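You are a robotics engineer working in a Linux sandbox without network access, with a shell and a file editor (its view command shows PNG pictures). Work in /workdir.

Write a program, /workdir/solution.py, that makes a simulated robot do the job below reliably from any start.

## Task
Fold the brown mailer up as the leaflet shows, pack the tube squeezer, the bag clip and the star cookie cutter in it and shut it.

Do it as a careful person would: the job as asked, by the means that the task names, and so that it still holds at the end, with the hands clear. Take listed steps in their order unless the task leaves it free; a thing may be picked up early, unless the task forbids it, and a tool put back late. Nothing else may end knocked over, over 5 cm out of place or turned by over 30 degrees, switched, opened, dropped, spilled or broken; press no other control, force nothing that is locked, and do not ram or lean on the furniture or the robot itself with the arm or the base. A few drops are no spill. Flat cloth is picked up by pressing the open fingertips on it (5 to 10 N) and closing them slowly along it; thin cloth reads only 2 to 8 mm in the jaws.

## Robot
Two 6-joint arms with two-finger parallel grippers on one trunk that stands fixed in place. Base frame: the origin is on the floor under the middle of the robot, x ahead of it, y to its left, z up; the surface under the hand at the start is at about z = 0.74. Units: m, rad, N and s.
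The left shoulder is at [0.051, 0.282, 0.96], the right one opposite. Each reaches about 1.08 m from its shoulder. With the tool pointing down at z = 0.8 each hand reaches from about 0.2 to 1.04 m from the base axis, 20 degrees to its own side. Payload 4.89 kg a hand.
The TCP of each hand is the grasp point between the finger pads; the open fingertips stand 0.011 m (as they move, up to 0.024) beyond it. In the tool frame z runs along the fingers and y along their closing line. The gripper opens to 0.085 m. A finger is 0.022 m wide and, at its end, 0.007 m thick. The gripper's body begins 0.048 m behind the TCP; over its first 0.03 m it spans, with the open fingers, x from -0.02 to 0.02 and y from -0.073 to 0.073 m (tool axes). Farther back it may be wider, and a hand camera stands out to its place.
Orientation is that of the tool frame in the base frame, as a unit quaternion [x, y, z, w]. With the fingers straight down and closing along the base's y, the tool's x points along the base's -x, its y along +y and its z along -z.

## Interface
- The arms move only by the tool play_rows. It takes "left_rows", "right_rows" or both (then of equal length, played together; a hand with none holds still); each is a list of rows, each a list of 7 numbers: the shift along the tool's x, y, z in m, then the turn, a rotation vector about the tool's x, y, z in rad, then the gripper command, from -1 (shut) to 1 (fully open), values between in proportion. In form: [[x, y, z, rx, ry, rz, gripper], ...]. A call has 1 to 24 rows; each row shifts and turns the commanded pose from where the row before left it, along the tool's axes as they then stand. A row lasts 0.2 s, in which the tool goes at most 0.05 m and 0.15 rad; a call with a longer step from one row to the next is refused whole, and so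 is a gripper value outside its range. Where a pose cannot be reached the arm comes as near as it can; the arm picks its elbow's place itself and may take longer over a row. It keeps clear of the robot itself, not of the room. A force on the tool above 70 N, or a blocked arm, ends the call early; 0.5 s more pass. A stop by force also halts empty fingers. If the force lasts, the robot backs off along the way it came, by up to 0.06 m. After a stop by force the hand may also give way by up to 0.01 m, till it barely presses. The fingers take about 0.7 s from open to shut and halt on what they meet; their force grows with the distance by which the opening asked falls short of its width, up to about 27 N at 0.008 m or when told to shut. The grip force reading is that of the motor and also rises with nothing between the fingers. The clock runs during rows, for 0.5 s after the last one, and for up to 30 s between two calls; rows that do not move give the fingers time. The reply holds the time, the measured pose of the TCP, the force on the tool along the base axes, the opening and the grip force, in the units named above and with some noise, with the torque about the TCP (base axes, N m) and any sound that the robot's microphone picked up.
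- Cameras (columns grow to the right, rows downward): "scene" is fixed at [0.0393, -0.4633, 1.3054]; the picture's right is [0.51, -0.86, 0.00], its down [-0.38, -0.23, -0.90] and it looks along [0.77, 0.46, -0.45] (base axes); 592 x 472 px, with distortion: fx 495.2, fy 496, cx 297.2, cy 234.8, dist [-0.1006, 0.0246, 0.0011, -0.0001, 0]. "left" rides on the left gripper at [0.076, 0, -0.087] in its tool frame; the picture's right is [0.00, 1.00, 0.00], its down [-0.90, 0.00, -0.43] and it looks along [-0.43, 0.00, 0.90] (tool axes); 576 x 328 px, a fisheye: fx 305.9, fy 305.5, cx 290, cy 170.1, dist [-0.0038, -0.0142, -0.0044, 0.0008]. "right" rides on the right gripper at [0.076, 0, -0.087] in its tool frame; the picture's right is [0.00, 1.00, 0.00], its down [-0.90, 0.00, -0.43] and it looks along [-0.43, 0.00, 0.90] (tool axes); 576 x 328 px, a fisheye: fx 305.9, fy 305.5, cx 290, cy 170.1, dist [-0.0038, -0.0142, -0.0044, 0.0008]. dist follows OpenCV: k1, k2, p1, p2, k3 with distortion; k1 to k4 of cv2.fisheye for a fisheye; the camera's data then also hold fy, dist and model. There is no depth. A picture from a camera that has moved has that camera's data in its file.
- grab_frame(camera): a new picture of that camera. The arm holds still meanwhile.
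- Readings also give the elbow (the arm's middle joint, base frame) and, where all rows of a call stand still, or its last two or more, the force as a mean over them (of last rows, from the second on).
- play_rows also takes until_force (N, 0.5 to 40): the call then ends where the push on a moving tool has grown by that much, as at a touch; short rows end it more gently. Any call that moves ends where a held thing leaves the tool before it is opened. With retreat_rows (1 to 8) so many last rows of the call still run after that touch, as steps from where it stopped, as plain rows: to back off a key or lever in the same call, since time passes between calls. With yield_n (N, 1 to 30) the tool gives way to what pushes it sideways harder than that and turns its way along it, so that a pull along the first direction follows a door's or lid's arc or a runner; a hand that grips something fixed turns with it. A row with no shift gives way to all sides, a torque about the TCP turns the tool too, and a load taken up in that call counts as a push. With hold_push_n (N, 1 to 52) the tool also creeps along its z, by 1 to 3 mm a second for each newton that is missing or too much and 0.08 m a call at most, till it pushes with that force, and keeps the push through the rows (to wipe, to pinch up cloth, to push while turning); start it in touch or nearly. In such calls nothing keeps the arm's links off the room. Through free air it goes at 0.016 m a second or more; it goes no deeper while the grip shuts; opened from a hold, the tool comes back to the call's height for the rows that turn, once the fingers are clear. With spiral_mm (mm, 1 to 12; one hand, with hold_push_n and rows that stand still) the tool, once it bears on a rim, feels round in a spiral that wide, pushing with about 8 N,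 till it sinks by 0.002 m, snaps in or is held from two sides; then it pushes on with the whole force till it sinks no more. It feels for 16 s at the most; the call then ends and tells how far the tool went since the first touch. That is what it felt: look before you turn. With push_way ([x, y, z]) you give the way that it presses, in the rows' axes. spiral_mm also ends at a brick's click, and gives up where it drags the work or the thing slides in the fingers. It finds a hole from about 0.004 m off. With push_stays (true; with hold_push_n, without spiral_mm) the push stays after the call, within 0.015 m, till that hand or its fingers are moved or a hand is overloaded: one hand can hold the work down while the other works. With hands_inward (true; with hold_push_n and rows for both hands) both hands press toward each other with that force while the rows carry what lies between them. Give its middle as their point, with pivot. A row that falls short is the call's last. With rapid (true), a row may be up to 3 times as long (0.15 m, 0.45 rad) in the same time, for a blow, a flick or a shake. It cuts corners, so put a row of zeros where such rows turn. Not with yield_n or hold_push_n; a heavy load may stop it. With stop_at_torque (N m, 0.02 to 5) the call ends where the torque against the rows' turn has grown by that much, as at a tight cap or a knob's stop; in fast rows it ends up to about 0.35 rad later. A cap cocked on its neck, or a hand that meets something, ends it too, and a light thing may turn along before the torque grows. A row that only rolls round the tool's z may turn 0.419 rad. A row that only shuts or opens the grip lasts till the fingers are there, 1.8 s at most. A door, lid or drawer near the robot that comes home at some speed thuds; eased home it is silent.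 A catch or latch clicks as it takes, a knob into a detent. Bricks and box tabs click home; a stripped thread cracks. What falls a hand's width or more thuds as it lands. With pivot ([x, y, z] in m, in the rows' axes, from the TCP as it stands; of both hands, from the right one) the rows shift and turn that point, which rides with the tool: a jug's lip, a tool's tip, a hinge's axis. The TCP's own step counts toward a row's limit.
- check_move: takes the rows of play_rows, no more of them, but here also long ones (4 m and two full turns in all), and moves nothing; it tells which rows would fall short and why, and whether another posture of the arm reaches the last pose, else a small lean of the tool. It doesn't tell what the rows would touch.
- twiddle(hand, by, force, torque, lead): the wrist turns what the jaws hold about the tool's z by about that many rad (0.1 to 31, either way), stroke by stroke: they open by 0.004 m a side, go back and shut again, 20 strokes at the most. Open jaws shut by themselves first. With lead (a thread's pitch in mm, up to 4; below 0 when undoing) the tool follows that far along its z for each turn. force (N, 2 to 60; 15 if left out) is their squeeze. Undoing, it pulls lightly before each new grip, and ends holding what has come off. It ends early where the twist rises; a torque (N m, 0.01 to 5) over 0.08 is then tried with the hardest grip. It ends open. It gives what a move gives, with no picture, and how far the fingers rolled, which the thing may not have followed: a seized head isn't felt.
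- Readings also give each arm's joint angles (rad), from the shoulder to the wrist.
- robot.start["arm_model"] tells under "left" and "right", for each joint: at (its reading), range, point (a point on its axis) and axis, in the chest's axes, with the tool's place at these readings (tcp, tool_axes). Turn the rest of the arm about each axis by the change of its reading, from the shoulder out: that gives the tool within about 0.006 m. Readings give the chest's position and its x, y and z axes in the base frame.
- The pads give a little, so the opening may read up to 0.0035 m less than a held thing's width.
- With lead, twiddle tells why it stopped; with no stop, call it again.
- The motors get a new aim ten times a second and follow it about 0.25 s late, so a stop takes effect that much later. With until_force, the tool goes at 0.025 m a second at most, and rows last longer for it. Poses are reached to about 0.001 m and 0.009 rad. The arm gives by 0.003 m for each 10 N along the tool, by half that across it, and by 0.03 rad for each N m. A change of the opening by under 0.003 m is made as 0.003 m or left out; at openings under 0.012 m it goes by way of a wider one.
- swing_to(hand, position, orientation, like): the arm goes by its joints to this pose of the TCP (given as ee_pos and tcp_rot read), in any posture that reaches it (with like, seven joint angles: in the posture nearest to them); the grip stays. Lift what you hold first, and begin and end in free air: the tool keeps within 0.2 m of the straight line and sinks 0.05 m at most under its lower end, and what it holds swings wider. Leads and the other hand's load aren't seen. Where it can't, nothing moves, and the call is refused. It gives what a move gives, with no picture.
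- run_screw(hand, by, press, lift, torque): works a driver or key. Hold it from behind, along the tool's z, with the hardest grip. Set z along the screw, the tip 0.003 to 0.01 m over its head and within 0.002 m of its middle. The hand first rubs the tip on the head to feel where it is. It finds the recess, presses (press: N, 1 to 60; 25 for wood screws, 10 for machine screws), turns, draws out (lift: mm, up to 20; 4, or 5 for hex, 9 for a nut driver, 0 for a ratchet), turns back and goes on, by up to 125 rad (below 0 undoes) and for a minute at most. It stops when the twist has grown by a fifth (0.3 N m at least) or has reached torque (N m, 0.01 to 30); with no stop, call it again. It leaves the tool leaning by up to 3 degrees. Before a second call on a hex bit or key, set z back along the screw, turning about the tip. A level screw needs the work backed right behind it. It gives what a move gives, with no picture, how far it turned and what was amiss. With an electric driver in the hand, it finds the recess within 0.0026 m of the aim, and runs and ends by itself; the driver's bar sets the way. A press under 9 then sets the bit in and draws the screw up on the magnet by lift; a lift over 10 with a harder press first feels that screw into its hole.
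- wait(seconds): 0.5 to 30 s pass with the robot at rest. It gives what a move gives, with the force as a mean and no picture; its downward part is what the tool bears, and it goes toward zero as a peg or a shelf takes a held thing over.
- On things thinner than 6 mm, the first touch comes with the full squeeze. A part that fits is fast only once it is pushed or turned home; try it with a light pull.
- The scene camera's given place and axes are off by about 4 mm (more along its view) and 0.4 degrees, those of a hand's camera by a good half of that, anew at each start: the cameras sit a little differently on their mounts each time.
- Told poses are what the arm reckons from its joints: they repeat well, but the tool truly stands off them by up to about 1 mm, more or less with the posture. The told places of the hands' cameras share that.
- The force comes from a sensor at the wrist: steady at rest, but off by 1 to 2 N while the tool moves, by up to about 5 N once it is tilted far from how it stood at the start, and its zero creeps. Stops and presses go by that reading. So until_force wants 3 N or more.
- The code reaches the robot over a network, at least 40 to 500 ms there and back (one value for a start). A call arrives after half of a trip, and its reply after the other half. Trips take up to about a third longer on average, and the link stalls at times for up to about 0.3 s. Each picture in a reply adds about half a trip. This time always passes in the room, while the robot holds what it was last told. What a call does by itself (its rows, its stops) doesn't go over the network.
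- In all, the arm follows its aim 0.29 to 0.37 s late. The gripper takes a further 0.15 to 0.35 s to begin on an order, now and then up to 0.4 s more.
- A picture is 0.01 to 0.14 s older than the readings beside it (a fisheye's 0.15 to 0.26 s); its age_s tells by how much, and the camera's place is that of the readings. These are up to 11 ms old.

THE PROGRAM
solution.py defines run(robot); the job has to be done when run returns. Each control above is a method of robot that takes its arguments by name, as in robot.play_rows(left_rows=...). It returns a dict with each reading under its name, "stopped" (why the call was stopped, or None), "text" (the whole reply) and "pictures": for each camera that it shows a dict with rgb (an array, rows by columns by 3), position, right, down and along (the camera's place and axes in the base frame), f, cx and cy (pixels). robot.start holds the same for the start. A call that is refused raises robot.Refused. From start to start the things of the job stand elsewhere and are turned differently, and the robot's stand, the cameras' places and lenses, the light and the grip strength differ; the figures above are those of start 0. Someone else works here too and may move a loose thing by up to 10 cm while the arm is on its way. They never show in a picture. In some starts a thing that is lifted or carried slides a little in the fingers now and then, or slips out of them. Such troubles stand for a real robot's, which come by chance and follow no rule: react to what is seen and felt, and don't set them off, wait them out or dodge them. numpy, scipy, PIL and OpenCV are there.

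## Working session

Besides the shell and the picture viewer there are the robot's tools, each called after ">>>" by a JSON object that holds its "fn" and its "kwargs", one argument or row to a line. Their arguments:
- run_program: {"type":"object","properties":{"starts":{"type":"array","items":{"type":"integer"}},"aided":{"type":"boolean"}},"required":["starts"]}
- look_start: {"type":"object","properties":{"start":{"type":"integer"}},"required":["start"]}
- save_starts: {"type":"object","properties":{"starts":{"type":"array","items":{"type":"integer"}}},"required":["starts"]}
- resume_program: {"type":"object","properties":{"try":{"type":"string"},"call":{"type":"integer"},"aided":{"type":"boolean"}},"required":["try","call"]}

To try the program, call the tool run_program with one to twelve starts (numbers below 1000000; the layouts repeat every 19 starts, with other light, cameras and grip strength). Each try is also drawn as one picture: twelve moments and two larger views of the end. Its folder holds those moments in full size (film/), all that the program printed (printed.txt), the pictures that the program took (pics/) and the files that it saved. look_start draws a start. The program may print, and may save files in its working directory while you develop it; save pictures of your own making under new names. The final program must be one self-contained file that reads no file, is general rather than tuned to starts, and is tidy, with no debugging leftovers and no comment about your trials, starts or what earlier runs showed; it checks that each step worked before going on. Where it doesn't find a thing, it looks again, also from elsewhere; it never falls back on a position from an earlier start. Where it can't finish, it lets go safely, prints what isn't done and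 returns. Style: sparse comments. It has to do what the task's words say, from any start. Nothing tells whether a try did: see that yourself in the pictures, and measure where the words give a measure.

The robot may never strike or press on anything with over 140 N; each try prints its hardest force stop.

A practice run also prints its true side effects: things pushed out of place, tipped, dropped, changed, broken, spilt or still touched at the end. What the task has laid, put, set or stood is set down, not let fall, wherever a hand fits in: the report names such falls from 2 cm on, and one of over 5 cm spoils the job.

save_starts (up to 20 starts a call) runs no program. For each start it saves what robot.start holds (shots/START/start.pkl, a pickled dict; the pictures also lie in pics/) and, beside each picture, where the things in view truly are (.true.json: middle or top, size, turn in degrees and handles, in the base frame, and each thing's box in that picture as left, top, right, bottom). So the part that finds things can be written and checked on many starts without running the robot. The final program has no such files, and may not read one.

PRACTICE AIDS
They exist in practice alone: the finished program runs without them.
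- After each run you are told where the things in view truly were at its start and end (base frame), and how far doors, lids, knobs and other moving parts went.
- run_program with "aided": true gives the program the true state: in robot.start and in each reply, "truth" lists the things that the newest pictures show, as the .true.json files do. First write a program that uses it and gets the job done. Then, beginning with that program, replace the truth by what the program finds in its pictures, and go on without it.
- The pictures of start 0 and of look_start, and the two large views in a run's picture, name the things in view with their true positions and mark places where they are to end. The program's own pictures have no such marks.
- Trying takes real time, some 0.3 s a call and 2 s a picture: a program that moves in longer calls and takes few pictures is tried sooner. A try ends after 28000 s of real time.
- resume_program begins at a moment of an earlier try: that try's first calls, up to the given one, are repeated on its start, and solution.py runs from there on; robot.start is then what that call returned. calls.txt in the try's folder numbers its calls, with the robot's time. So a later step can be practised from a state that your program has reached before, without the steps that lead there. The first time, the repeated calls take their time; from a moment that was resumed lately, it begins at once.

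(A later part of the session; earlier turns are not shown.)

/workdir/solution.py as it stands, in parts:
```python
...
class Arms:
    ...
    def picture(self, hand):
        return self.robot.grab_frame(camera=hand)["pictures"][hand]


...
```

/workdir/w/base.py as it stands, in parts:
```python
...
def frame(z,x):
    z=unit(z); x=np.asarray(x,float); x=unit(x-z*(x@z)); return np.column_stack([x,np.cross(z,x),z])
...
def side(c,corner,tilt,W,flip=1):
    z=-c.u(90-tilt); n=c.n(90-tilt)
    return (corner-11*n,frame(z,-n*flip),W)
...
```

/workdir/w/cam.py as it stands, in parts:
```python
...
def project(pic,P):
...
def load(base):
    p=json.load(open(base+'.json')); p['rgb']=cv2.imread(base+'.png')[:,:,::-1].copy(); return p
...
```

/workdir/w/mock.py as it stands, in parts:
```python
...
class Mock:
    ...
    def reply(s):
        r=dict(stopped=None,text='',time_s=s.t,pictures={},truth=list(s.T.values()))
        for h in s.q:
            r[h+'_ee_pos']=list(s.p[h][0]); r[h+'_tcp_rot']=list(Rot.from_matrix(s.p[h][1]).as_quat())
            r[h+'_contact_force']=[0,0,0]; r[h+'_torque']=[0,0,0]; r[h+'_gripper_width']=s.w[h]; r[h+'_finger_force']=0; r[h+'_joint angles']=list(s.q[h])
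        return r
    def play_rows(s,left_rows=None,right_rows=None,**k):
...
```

View /workdir/w/a.png

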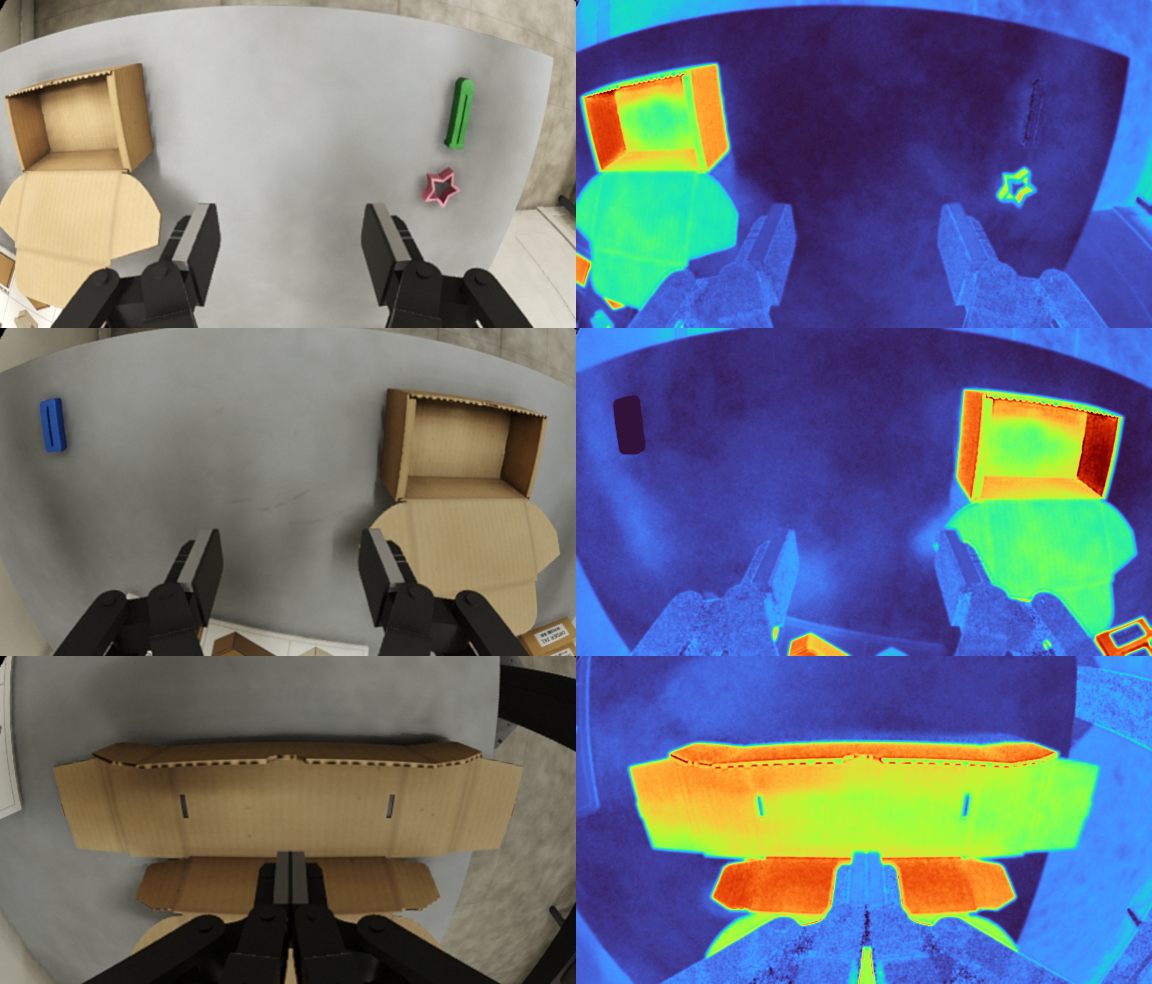

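```bash
cd /workdir && mkdir -p old && cp -r src old/src_v1 && cat > src/10_rig.py <<'EOF'
"""Folds the brown mailer, packs three things in it and shuts it.

Lengths are in mm, with z = 0 on the table top; angles are in degrees.
The mailer's frame lies in the middle of its base, with x along the base and y toward the lid.
"""
import re

import cv2
import numpy as np
from scipy.spatial.transform import Rotation

HANDS = ("left", "right")
OTHER = {"left": "right", "right": "left"}
SIDE = {"left": 1, "right": -1}
EX, EY, EZ = np.eye(3)
TABLE = 740 * EZ
OPEN = 85.0


class Failed(Exception):
    pass


def vec(*v):
    return np.array(v, float)


def unit(v):
    return np.asarray(v, float) / np.linalg.norm(v)


def sin(deg):
    return np.sin(np.radians(deg))


def cos(deg):
    return np.cos(np.radians(deg))


def wrap(deg, span=360):
    return (deg + span / 2) % span - span / 2


def turn(axis, deg):
    return Rotation.from_rotvec(np.radians(deg) * np.asarray(axis, float)).as_matrix()


def aim(way, camera):
    """Tool axes with the fingers along `way` and the hand camera on the side of `camera`."""
    z = unit(way)
    x = unit(camera - z * (camera @ z))
    return np.column_stack([x, np.cross(z, x), z])


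def down(camera, deg=0):
    """Fingers down, the wrist leaning by `deg` toward the camera's side."""
    return turn(np.cross(EZ, unit(camera)), deg) @ aim(-EZ, camera)


def finger_length(width):
    """How far the fingertips stand beyond the TCP at this opening."""
    return np.sqrt(57.5 ** 2 - (width / 2 - 5.5) ** 2) - 33


class Frame:
    """A place on the table top."""

    def __init__(self, x, y, yaw):
        self.origin, self.yaw, self.axes = vec(x, y, 0), wrap(yaw), turn(EZ, yaw)

    def out(self, p):
        return np.asarray(p, float) @ self.axes.T + self.origin

    def into(self, p):
        return (np.asarray(p, float) - self.origin) @ self.axes

    def near(self, other, gap, deg):
        return np.linalg.norm(self.origin - other.origin) < gap and abs(wrap(self.yaw - other.yaw)) < deg


ROOM = Frame(0, 0, 0)


class Arms:
    """Moves the fingertips through poses (point, axes, opening) that are given in `frame`."""

    def __init__(self, robot):
        self.robot, self.last, self.frame = robot, robot.start, ROOM
        self.goal = {h: self.measured(h) for h in HANDS}
        self.width = {h: self.opening(h) for h in HANDS}
        self.heard = ""

    def opening(self, hand):
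        return min(1000 * self.last[hand + "_gripper_width"], OPEN)

    def measured(self, hand):
        tcp = 1000 * vec(*self.last[hand + "_ee_pos"]) - TABLE
        return tcp, Rotation.from_quat(self.last[hand + "_tcp_rot"]).as_matrix()

    def pose(self, hand):
        tcp, axes = self.goal[hand]
        tip = tcp + axes[:, 2] * finger_length(self.width[hand])
        return self.frame.into(tip), self.frame.axes.T @ axes, self.width[hand]

    def tip(self, hand):
        tcp, axes = self.measured(hand)
        return self.frame.into(tcp + axes[:, 2] * finger_length(self.opening(hand)))

    def force(self, hand):
        return vec(*self.last.get(hand + "_mean force", self.last[hand + "_contact_force"])) @ self.frame.axes

    def _state(self, hand, point, axes, width):
        """A pose as numbers to interpolate: point, lean, roll (within the wrist's range) and opening."""
        axes = self.frame.axes @ axes
        lean = Rotation.align_vectors([axes[:, 2]], [-EZ])[0]
        x = -lean.inv().apply(axes[:, 0])
        middle = -20 * SIDE[hand]
        roll = middle + wrap(np.degrees(np.arctan2(x[1], x[0])) - middle)
        return vec(*point, *lean.as_rotvec()[:2], np.radians(roll), width)

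    def _steps(self, states, step):
        """Cuts the legs between the states into steps that fit in a row."""
        steps = {h: [self._state(h, *self.pose(h))] for h in states}
        for i in range(max(map(len, states.values()))):
            legs = {h: (steps[h][-1], s[min(i, len(s) - 1)] - steps[h][-1]) for h, s in states.items()}
            count = 1
            for _, d in legs.values():
                angle = np.linalg.norm(d[3:5]) + abs(d[5])
                count = max(count, (np.linalg.norm(d[:3]) + 24 * angle) / step, angle / 0.14, abs(d[6]) / 20)
            count = int(np.ceil(count - 1e-6))
            for hand, (begin, d) in legs.items():
                steps[hand] += [begin + d * k / count for k in range(1, count + 1)]
        return {h: s[1:] for h, s in steps.items()}

    def _row(self, hand, state):
        axes = Rotation.from_rotvec([*state[3:5], 0]).as_matrix() @ turn(EZ, np.degrees(state[5])) @ down(-EX)
        tcp = self.frame.out(state[:3]) - axes[:, 2] * finger_length(state[6])
        old_tcp, old_axes = self.goal[hand]
        self.goal[hand], self.width[hand] = (tcp, axes), state[6]
        spin = Rotation.from_matrix(old_axes.T @ axes).as_rotvec()
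        grip = np.clip(2 * state[6] / OPEN - 1, -1, 1)
        return [float(x) for x in (*((tcp - old_tcp) @ old_axes / 1000), *spin, grip)]

    def move(self, paths, step=40, rest=2, free=False, **options):
        """Plays a pose or a list of poses for each hand, then rests. Returns why it ended early, or None.

        `free` says that the hands end in free air, where the commanded pose can be taken from the readings."""
        states = {h: [self._state(h, *pose) for pose in (p if isinstance(p, list) else [p])] for h, p in paths.items()}
        states = {h: s + s[-1:] * rest for h, s in self._steps(states, step).items()}
        while left := len(next(iter(states.values()))):
            count = left if left <= 24 else min(24, left - 4)
            rows = {h + "_rows": [self._row(h, state) for state in s[:count]] for h, s in states.items()}
            self.take(self.robot.play_rows(**rows, **options))
            why = self.last["stopped"]
            for hand in states:
                off = np.linalg.norm(self.measured(hand)[0] - self.goal[hand][0])
                if why or off > 4 + np.linalg.norm(self.force(hand)) or free and count == left:
                    self.goal[hand] = self.measured(hand)
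            if why and "left the tool" not in why:
                return why
            if why:
                count = min(int(re.search(r"row (\d+)", self.last["text"])[1]), left - 1)
            states = {h: s[count:] for h, s in states.items()}
            if count < left:
                states = self._steps(states, 45)
        return None

    def take(self, reply):
        self.last = reply
        self.heard += reply["text"]

    def shift(self, hand, by, width=None, **options):
        point, axes, now = self.pose(hand)
        return self.move({hand: (point + by, axes, now if width is None else width)}, **options)

    def wait(self, seconds):
        self.take(self.robot.wait(seconds=seconds))

    def bulk(self, hand, arm):
        """Balls (middle, radius) that cover a hand's fingers and, with `arm`, the rest of it up to the elbow."""
        tcp, axes = self.measured(hand)
        half = self.opening(hand) / 2
        balls = [(0, s * y, back, radius) for s in (1, -1) for y, back, radius in (
            (half + 4, 6, 14), (half + 4, 18, 14), (half + 4, 30, 14), (half + 12, 48, 21), (24 + half / 2, 64, 24),
            (45 + half / 4, 80, 24), (12, 72, 24))]
        if arm:
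            balls += [(76, 0, 120, 40), (0, 0, 105, 55), (0, 0, 150, 60), (0, 0, 200, 70), (0, 0, 275, 150)]
        balls = [(tcp + axes @ (x, y, finger_length(2 * half) - back), radius) for x, y, back, radius in balls]
        if arm:
            elbow = 1000 * vec(*self.last[hand + "_elbow"]) - TABLE
            balls += [(point, 120) for point in np.linspace(balls[-1][0], elbow, 5)]
        return balls
EOF
cat > src/20_model.py <<'EOF'


CARD = 3.0
SQUEEZER, CLIP, STAR = THINGS = "tube squeezer", "bag clip", "star cookie cutter"
WIDTH = {SQUEEZER: 34, CLIP: 22, STAR: 48}
LENGTH = {SQUEEZER: 72, CLIP: 86, STAR: 53}
REPEAT = {SQUEEZER: 180, CLIP: 180, STAR: 72}


def mailer_panels():
    """Each panel of the blank: its parent, a point on its crease, the way it lies from there, and its outline."""
    def whole(half):
        return half + [(-x, y) for x, y in half[::-1]]

    panels = {
        "base": (None, None, None, whole([(93.4, -51.5), (93.4, 51.5)])),
        "front": ("base", (0, -51.5), -EY, whole([(90, -51.5), (90, -114)])),
        "back": ("base", (0, 51.5), EY, whole([(90, 51.5), (90, 114.3)])),
        "lid": ("back", (0, 114.3), EY, whole([(82.2, 114.3), (82.2, 214)])),
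        "flap": ("lid", (0, 214), EY, whole([(77, 214), (77, 251), (74.3, 261), (67, 268.3), (57, 271)])),
    }
    ear = [(90, 54.5), (136, 54.5), (136, 96), (115, 110), (90, 111)]
    for hand in HANDS:
        s = -SIDE[hand]
        for name, parent, outline in [
            ("front ear", "front", [(x, -y) for x, y in ear]),
            ("back ear", "back", ear),
            ("wing", "lid", [(82.2, 116), (106.6, 123), (121, 141), (135, 165), (135, 190), (82.2, 207)]),
            ("outer", "base", [(93.4, -52.5), (156.4, -52.5), (156.4, 52.5), (93.4, 52.5)]),
            ("top", hand + " outer", [(156.4, -52.5), (163.1, -52.5), (163.1, 52.5), (156.4, 52.5)]),
            ("inner", hand + " top", [(163.1, -49), (223, -45), (223, 45), (163.1, 49)]),
        ]:
            panels[f"{hand} {name}"] = parent, (s * outline[0][0], 0), s * EX, [(s * x, y) for x, y in outline]
    return panels


PANELS = mailer_panels()


def prism(outline, low, high):
    return np.array([(x, y, z) for z in (low, high) for x, y in outline], float)


def mailer_solids(angles):
    """The corners of each panel with the creases bent by `angles`."""
    moves, solids = {}, []
    for name, (parent, crease, way, outline) in PANELS.items():
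        spin, shift = moves.get(parent, (np.eye(3), np.zeros(3)))
        if angles.get(name):
            bend, point = turn(np.cross(way, EZ), angles[name]), vec(*crease, CARD / 2)
            spin, shift = spin @ bend, shift + spin @ (point - bend @ point)
        moves[name] = spin, shift
        solids.append(prism(outline, 0, CARD) @ spin.T + shift)
    return solids


def thing_solids(thing, low):
    """Convex parts of a thing that is gripped along y."""
    if thing == STAR:
        def corner(radius, deg):
            return radius * sin(deg), radius * cos(deg)
        outlines = [[(0, 0), corner(15, d - 36), corner(28, d), corner(15, d + 36)] for d in range(0, 360, 72)]
    else:
        x, y = LENGTH[thing] / 2, WIDTH[thing] / 2
        outlines = [[(a * (x - c), b * (y - 3 + c)) for a in (1, -1) for b in (1, -1) for c in (0, 3)]]
    return [prism(outline, low, low + 16) for outline in outlines]
EOF
cat > src/30_sight.py <<'EOF'


MAILER = "brown mailer"


class View:
    """A hand camera's picture, as masks of the things' colours that can be laid out on the table top."""

    def __init__(self, hand, picture, balls, edge):
        self.hand, self.picture, self.edge = hand, picture, edge
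        self.eye = 1000 * vec(*picture["position"]) - TABLE
        self.axes = np.column_stack([picture[k] for k in ("right", "down", "along")])
        rows, columns = np.indices(picture["rgb"].shape[:2])
        x, y = (columns - picture["cx"]) / picture["f"], (rows - picture["cy"]) / picture["fy"]
        slant = np.hypot(x, y)
        rays = np.dstack([x * np.sinc(slant / np.pi), y * np.sinc(slant / np.pi), np.cos(slant)]) @ self.axes.T
        clear = (rays[..., 2] < -0.2) & (slant < 1.02)
        for middle, radius in balls:
            distance = np.linalg.norm(middle - self.eye)
            clear &= rays @ unit(middle - self.eye) < np.sqrt(1 - min(radius / distance, 0.5) ** 2)

        red, green, blue = np.moveaxis(np.log(cv2.GaussianBlur(picture["rgb"].astype("f4"), (0, 0), 0.7) + 8), 2, 0)
        light, warm, lush = (red + green + blue) / 3, red - blue, green - (red + blue) / 2
        ground = self.eye - rays * self.eye[2] / np.minimum(rays[..., 2:], -0.2)
        table = clear & (ground[..., 0] > edge) & (ground[..., 0] < edge + 600) & (np.abs(ground[..., 1]) < 650)
        table &= (np.abs(warm) < 0.35) & (np.abs(lush) < 0.1)
        if table.sum() > 500:
            table &= warm < np.percentile(warm[table], 40)
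            light, warm, lush = (layer - np.median(layer[table]) for layer in (light, warm, lush))

        def ramp(layer, low, high):
            return np.clip((layer - low) / (high - low), 0, 1)

        pink = ramp(-lush, 0.05, 0.13) * ramp(warm + 0.4 * lush, -0.1, 0)
        self.masks = {SQUEEZER: ramp(-warm, 0.3, 0.8), CLIP: ramp(lush - 0.15 * np.abs(warm), 0.18, 0.42),
                      STAR: pink.copy(), MAILER: ramp(warm, 0.16, 0.32)}
        rims = cv2.findContours((pink > 0.5).astype("u1"), cv2.RETR_EXTERNAL, cv2.CHAIN_APPROX_SIMPLE)[0]
        self.masks[STAR] = np.maximum(pink, cv2.drawContours(np.zeros_like(pink), rims, -1, 1, -1))
        coloured = cv2.dilate(sum(self.masks[thing] for thing in THINGS), np.ones((5, 5))) > 0.5
        self.known = {what: (clear & ~coloured if what == MAILER else clear).astype("f4") for what in self.masks}
        self.shade = np.dstack([light, warm, clear.astype("f4")])

    def lay_out(self, image, corner, shape, pitch):
        """The image as it falls on the table, in cells of `pitch`; columns run along x and rows along y."""
        rows, columns = np.indices(shape)
        ground = np.dstack([corner[0] + pitch * columns, corner[1] + pitch * rows, np.zeros(shape)])
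        x, y, z = np.moveaxis((ground - self.eye) @ self.axes, 2, 0)
        p, off = self.picture, np.hypot(x, y) + 1e-9
        slant = np.minimum(np.arctan2(off, z), 1.3)
        scale = slant * np.polyval([*p["dist"][::-1], 1], slant ** 2) / off
        return cv2.remap(image, (p["cx"] + p["f"] * scale * x).astype("f4"), (p["cy"] + p["fy"] * scale * y).astype("f4"),
                         cv2.INTER_LINEAR)

    def evidence(self, what, corner, shape, pitch):
        seen, known = (self.lay_out(image[what], corner, shape, pitch) for image in (self.masks, self.known))
        return seen, known * (corner[0] + pitch * np.arange(shape[1], dtype="f4") > self.edge + 4)

    def cast(self, solids, mount):
        """Where the solids' corners seem to fall on the table, with the camera `mount` (mm, degrees) off its place."""
        eye, spin = self.eye + self.axes @ mount[:3], turn(self.axes @ mount[3:], 1)
        rays = [(solid - eye) @ spin for solid in solids]
        return [self.eye[:2] - ray[:, :2] * self.eye[2] / np.minimum(ray[:, 2:], -40) for ray in rays]


def draw(shadows, corner, shape, pitch):
    image = np.zeros((2 * shape[0], 2 * shape[1]), "u1")
    for points in shadows:
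        hull = cv2.convexHull(np.round(((points - corner) * 2 / pitch + 0.5) * 16).astype("i4"))
        cv2.fillConvexPoly(image, hull, 255, cv2.LINE_8, 4)
    return cv2.resize(image, shape[::-1], interpolation=cv2.INTER_AREA).astype("f4") / 255


def fit(views, what, model, guess, doubt, pitches=(4, 2, 1)):
    """Adjusts numbers from `guess` till the outline of the solids that `model` makes of them covers `what`.

    Returns the numbers and the share of the outlined and the coloured area on which the two disagree."""
    numbers, doubt = vec(*guess), vec(*doubt)
    for pitch in pitches:
        solids, mounts = model(numbers)
        patches = []
        for view in views:
            points = np.clip(np.vstack(view.cast(solids, mounts[view.hand])), view.eye[:2] - 650, view.eye[:2] + 650)
            corner = points.min(0) - 10 * pitch
            shape = tuple(((points.max(0) - corner) / pitch + 11).astype(int)[::-1])
            patches.append((view, (corner, shape, pitch), *view.evidence(what, corner, shape, pitch)))

        def misfit(numbers):
            solids, mounts = model(numbers)
            return np.concatenate([
                cv2.GaussianBlur((draw(view.cast(solids, mounts[view.hand]), *grid) - seen) * known, (0, 0), 1.5).ravel()
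                for view, grid, seen, known in patches])

        weight, nudges = 0.4 * pitch ** 2, pitch * np.clip(doubt / 20, 0.25, 1.5)
        for _ in range(8):
            slopes = np.array([(misfit(numbers + d) - misfit(numbers - d)) / (2 * d.sum()) for d in np.diag(nudges)], "f4")
            change = np.linalg.solve(weight * slopes @ slopes.T + np.diag(doubt ** -2),
                                     weight * slopes @ misfit(numbers) + (numbers - guess) / doubt ** 2)
            numbers -= change
            if np.abs(change / nudges).max() < 0.3:
                break
    area = sum((seen * known).sum() for _, _, seen, known in patches)
    return numbers, np.abs(misfit(numbers)).sum() / (area + 1) if area * pitch ** 2 > 400 else 1.0


def search(views, what, solids, near, pitch, yaws):
    """The place on the table where the solids' outline covers most of `what`, allowing for parallax as at `near`."""
    corner, shape = vec(100, -1000), (2000 // pitch, 1300 // pitch)
    half = int(1.3 * np.linalg.norm(np.vstack(solids)[:, :2], axis=1).max() / pitch) + 3
    votes = [(2 * seen - 1) * known for seen, known in (view.evidence(what, corner, shape, pitch) for view in views)]
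    best = -np.inf, None
    for yaw in yaws:
        placed = [Frame(*near[:2], yaw).out(solid) for solid in solids]
        score = 0
        for view, vote in zip(views, votes):
            stamp = draw(view.cast(placed, np.zeros(6)), near[:2] - half * pitch, (2 * half + 1,) * 2, pitch)
            score = score + cv2.filter2D(vote, -1, stamp, borderType=cv2.BORDER_CONSTANT)
        _, top, _, cell = cv2.minMaxLoc(score)
        if top > best[0]:
            best = top, Frame(*(corner + pitch * vec(*cell)), yaw)
    return best[1]


def table_edge(views):
    """The x of the table's front edge: the line along y on which all views show a step in colour."""
    corner, shape, pitch = vec(250, -600), (600, 220), 2
    steps = []
    for view in views:
        plan = view.lay_out(view.shade, corner, shape, pitch)
        step = np.abs(plan[:, 4:, :2] - plan[:, :-4, :2]) @ (1, 3)
        steps.append(np.where(np.minimum(plan[:, 4:, 2], plan[:, :-4, 2]) > 0.99, np.minimum(step, 0.3), np.nan))
    steps = np.vstack(steps)
    score = np.nansum(steps, 0) / (np.isfinite(steps).sum(0) + 200)
    return corner[0] + pitch * (2 + np.argmax(score - cv2.medianBlur(score.astype("f4")[None], 5)[0] * 0))
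EOF
cat > w/t1.py <<'EOF'
import sys,pickle,time,numpy as np,cv2
exec(''.join(open('/workdir/src/'+f).read() for f in('10_rig.py','20_model.py','30_sight.py')))
np.set_printoptions(precision=1,suppress=True,linewidth=200)
def balls(p,w=85):
    A=np.column_stack([p[k] for k in('right','down','along')]); C=np.column_stack([[0,1,0],[-.9,0,-.43],[-.43,0,.9]]); R=A@np.linalg.inv(C)
    U,_,V=np.linalg.svd(R); R=U@V; tcp=np.array(p['position'])-R@[.076,0,-.087]
    a=Arms.__new__(Arms); a.last={'x_ee_pos':tcp,'x_tcp_rot':Rotation.from_matrix(R).as_quat(),'x_gripper_width':w/1000}; return a.bulk('x',False)
Z={h:np.zeros(6) for h in HANDS}
if __name__=='__main__':
  for n in range(10):
    d=pickle.load(open(f'/workdir/runs/015_start{n}/survey.pkl','rb')); T=d['T']; t0=time.time()
    V=[View(HANDS[i%2],p,balls(p),560) for i,p in enumerate(d['pics'])]; e=table_edge(V)
    V=[View(HANDS[i%2],p,balls(p),e) for i,p in enumerate(d['pics'])]
    S=mailer_solids({}); f=search(V,MAILER,S,vec(600,0,0),6,range(0,360,6)); t1=time.time()
    x,bad=fit(V,MAILER,lambda x:([Frame(*x).out(s) for s in S],Z),(*f.origin[:2],f.yaw),(30,30,10)); t2=time.time()
    m=T['brown mailer']; tr=vec(1000*m['centre'][0],1000*m['centre'][1],m['yaw'])
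    y,bad2=fit(V,MAILER,lambda x:([Frame(*x[:3]).out(s) for s in S],{'left':x[3:9],'right':x[9:]}),(*x,*[0]*12),(30,30,10,*[2,2,2,.25,.25,.25]*2),(2,1)); t3=time.time()
    o=f'{n} edge {e} err {x-tr} {bad:.3f} cal {y[:3]-tr} {bad2:.3f} {y[3:9]} {y[9:]} t {t1-t0:.1f} {t2-t1:.1f} {t3-t2:.1f}\n   '
    M={'left':y[3:9],'right':y[9:]}
    for k in THINGS:
        S=thing_solids(k,0); f=search(V,k,S,vec(620,-250 if k==SQUEEZER else 300,0),4,range(0,REPEAT[k],12))
        x,bad=fit(V,k,lambda x:([Frame(*x).out(s) for s in S],M),(*f.origin[:2],f.yaw),(30,30,30)); m=T[k]; dd=x-vec(1000*m['centre'][0],1000*m['centre'][1],m['yaw']); dd[2]=wrap(dd[2],REPEAT[k]); o+=f' {k[:4]} {dd} {bad:.2f}'
    print(o,f'{time.time()-t3:.1f}')
EOF
python3 w/t1.py
```

```text
0 edge 562.0 err [ 1.4 -0.5 -0.4] 0.031 cal [ 5.6 -3.4 -0.4] 0.022 [ 0.7  2.8 -1.7 -0.1 -0.1  0. ] [-2.3  3.5 -1.9 -0.1 -0.2 -0. ] t 0.9 0.1 1.8
    tube [ 6.9 -3.9  1.1] 0.16 bag  [ 7.3 -4.   1. ] 0.33 star [  6.1  -6.2 -35.6] 0.15 0.9
1 edge 410.0 err [-0.5 -1.5  0.2] 0.029 cal [-0.2 -3.3  0.1] 0.015 [ 2.7 -0.5 -1.   0.1 -0.1 -0.1] [-1.6  3.5 -1.4  0.2 -0.3  0.1] t 0.9 0.1 1.7
    tube [ 1.3 -5.1 -0.8] 0.11 bag  [-2.  -2.6  0. ] 0.35 star [  1.3  -0.6 -35.2] 0.14 1.0
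2 edge 360.0 err [ 0.3 -3.9  0.2] 0.028 cal [ 1.8 -1.3  0.1] 0.015 [ 0.4 -0.7 -2.6 -0.2  0.1  0.1] [-0.8  1.1 -3.5 -0.2  0.3  0.1] t 0.9 0.1 1.8
    tube [ 2.8  0.2 -0.5] 0.09 bag  [ 3.5 -0.8 -1.1] 0.26 star [ 3.7 -2.9 35.5] 0.14 0.9
3 edge 504.0 err [-6.1 -0.5 -0.1] 0.028 cal [ 1.2 -1.5 -0.1] 0.020 [ 0.6  3.4 -2.7 -0.3 -0.   0.1] [ 0.9  4.3  0.2 -0.3 -0.3 -0.1] t 0.9 0.1 1.8
    tube [ 1.5 -1.7  0.8] 0.13 bag  [ 1.1  0.8 -2. ] 0.25 star [-0.9 -2.6 35.9] 0.13 0.9
4 edge 458.0 err [-3.1 -1.8  0.1] 0.029 cal [ 0.3 -1.   0.1] 0.022 [-0.2  1.   2.5 -0.2  0.1 -0. ] [-0.6  2.2 -3.  -0.1 -0.1  0. ] t 0.9 0.1 1.8
    tube [ 0.4 -0.7  0.1] 0.12 bag  [ 1.   1.4 -0. ] 0.25 star [ -3.2  -0.6 -35.7] 0.14 0.9
5 edge 358.0 err [-2.  -2.9 -0.2] 0.032 cal [-1.4 -1.9 -0.1] 0.022 [ 0.8 -0.5 -0.1 -0.2 -0.  -0.1] [-2.5  4.2 -4.3  0.3  0.2 -0.2] t 0.9 0.1 1.9
    tube [-1.  -3.4  0.7] 0.12 bag  [-2.9 -0.6 -0.8] 0.39 star [ -3.   -3.5 -34.6] 0.17 1.0
6 edge 510.0 err [ 0.1 -1.3  0. ] 0.068 cal [ 3.9 -1.5  0.2] 0.037 [-3.7  1.9  0.1 -0.1 -0.  -0. ] [ 1.5  3.9 -1.6 -0.2  0.1 -0.2] t 1.0 0.1 1.8
    tube [ 4.4 -2.   0.6] 0.12 bag  [ 4.  -0.2  0.9] 0.25 star [ 4.1  1.9 35.7] 0.18 1.0
7 edge 360.0 err [-1.2  2.9 -0. ] 0.024 cal [-0.6  3.1 -0.1] 0.016 [-1.7  2.2 -3.7  0.1  0.1  0. ] [ 0.4 -1.1  1.4 -0.1  0.1  0.2] t 0.9 0.1 1.8
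    tube [-0.8  4.4 -0.1] 0.11 bag  [-0.4  1.8  0.8] 0.44 star [  0.2   0.9 -35.6] 0.19 1.0
8 edge 358.0 err [-2.5 -0.3 -0.5] 0.026 cal [ 0.5 -1.5 -0.4] 0.021 [ 0.6  2.6 -0.3 -0.1 -0.1 -0.2] [-1.3  3.1 -0.1  0.1  0.  -0.1] t 0.9 0.1 1.7
    tube [-0.6 -3.8  0.6] 0.18 bag  [ 1.8 -0.8 -0.4] 0.28 star [ -0.3  -2.6 -35.8] 0.12 1.0
9 edge 410.0 err [ 1.4 -2.9 -0.4] 0.026 cal [ 0.9  0.6 -0.3] 0.016 [-0.5  1.1  0.7  0.2  0.2 -0.2] [ 2.8 -2.6  0.4 -0.2  0.2  0.1] t 0.9 0.1 1.8
    tube [ 0.8  0.3 -0.2] 0.12 bag  [3.9 1.7 0.1] 0.28 star [ 1.8 -1.  35.7] 0.15 1.0
```

```bash
cd /workdir && cat > w/t2.py <<'EOF'
exec(open('/workdir/w/t1.py').read().split("if __name__")[0])
def rect(v,f,xr,yr,res,z):
    X,Y=np.meshgrid(np.arange(*xr,res),np.arange(*yr,res)); P=f.out(np.dstack([X,Y,X*0+z]))
    import cam; uv=cam.project(v.picture,(P+TABLE)/1000).astype('f4')
    return cv2.remap(v.picture['rgb'].astype('f4'),uv[...,0],uv[...,1],cv2.INTER_CUBIC), cv2.remap(v.shade[...,2],uv[...,0],uv[...,1],cv2.INTER_LINEAR)
sys.path.insert(0,'/workdir/w')
acc=0;wt=0; A={k:[0,0] for k in THINGS}; res=.4
for n in range(10):
    d=pickle.load(open(f'/workdir/runs/015_start{n}/survey.pkl','rb')); T=d['T']
    for i,p in enumerate(d['pics']):
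        v=View(HANDS[i%2],p,balls(p),300); S=mailer_solids({}); m=T['brown mailer']; tr=vec(1000*m['centre'][0],1000*m['centre'][1],m['yaw'])
        x,bad=fit([v],MAILER,lambda x:([Frame(*x).out(s) for s in S],Z),tr,(30,30,10))
        im,w=rect(v,Frame(*x),(-240,240),(-125,285),res,2); acc=acc+im*w[...,None]; wt=wt+w
        for k in THINGS:
            if (k==SQUEEZER)!=(i%2==1): continue
            S=thing_solids(k,0); m=T[k]; x,bad=fit([v],k,lambda x:([Frame(*x).out(s) for s in S],Z),(1000*m['centre'][0],1000*m['centre'][1],m['yaw']+36*(k==STAR)),(30,30,30))
            if bad<.5: im,w=rect(v,Frame(*x),(-50,50),(-34,34),res/1.6,16); A[k][0]+=im*w[...,None]; A[k][1]+=w
im=np.clip(acc/(wt[...,None]+1e-6),0,255); g=im.mean(2); im=np.clip(im+4*(g-cv2.GaussianBlur(g,(0,0),6))[...,None],0,255).astype('u1')
for s in mailer_solids({}):
    for p in s[:,:2]: cv2.circle(im,tuple(np.round((p-(-240,-125))/res).astype(int).tolist()),2,(255,0,0),-1)
row=[]
for k in THINGS:
    j=np.clip(A[k][0]/(A[k][1][...,None]+1e-6)*1.3,0,255).astype('u1')
    for s in thing_solids(k,0):
        for p in s[:,:2]: cv2.circle(j,tuple(np.round((p-(-50,-34))/res*1.6).astype(int).tolist()),2,(255,255,0),-1)
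    row.append(j)
cv2.imwrite('/workdir/w/a.png',np.vstack([im,np.hstack(row)])[:,:,::-1])
EOF
python3 w/t2.py
```

```text
(no output)
```

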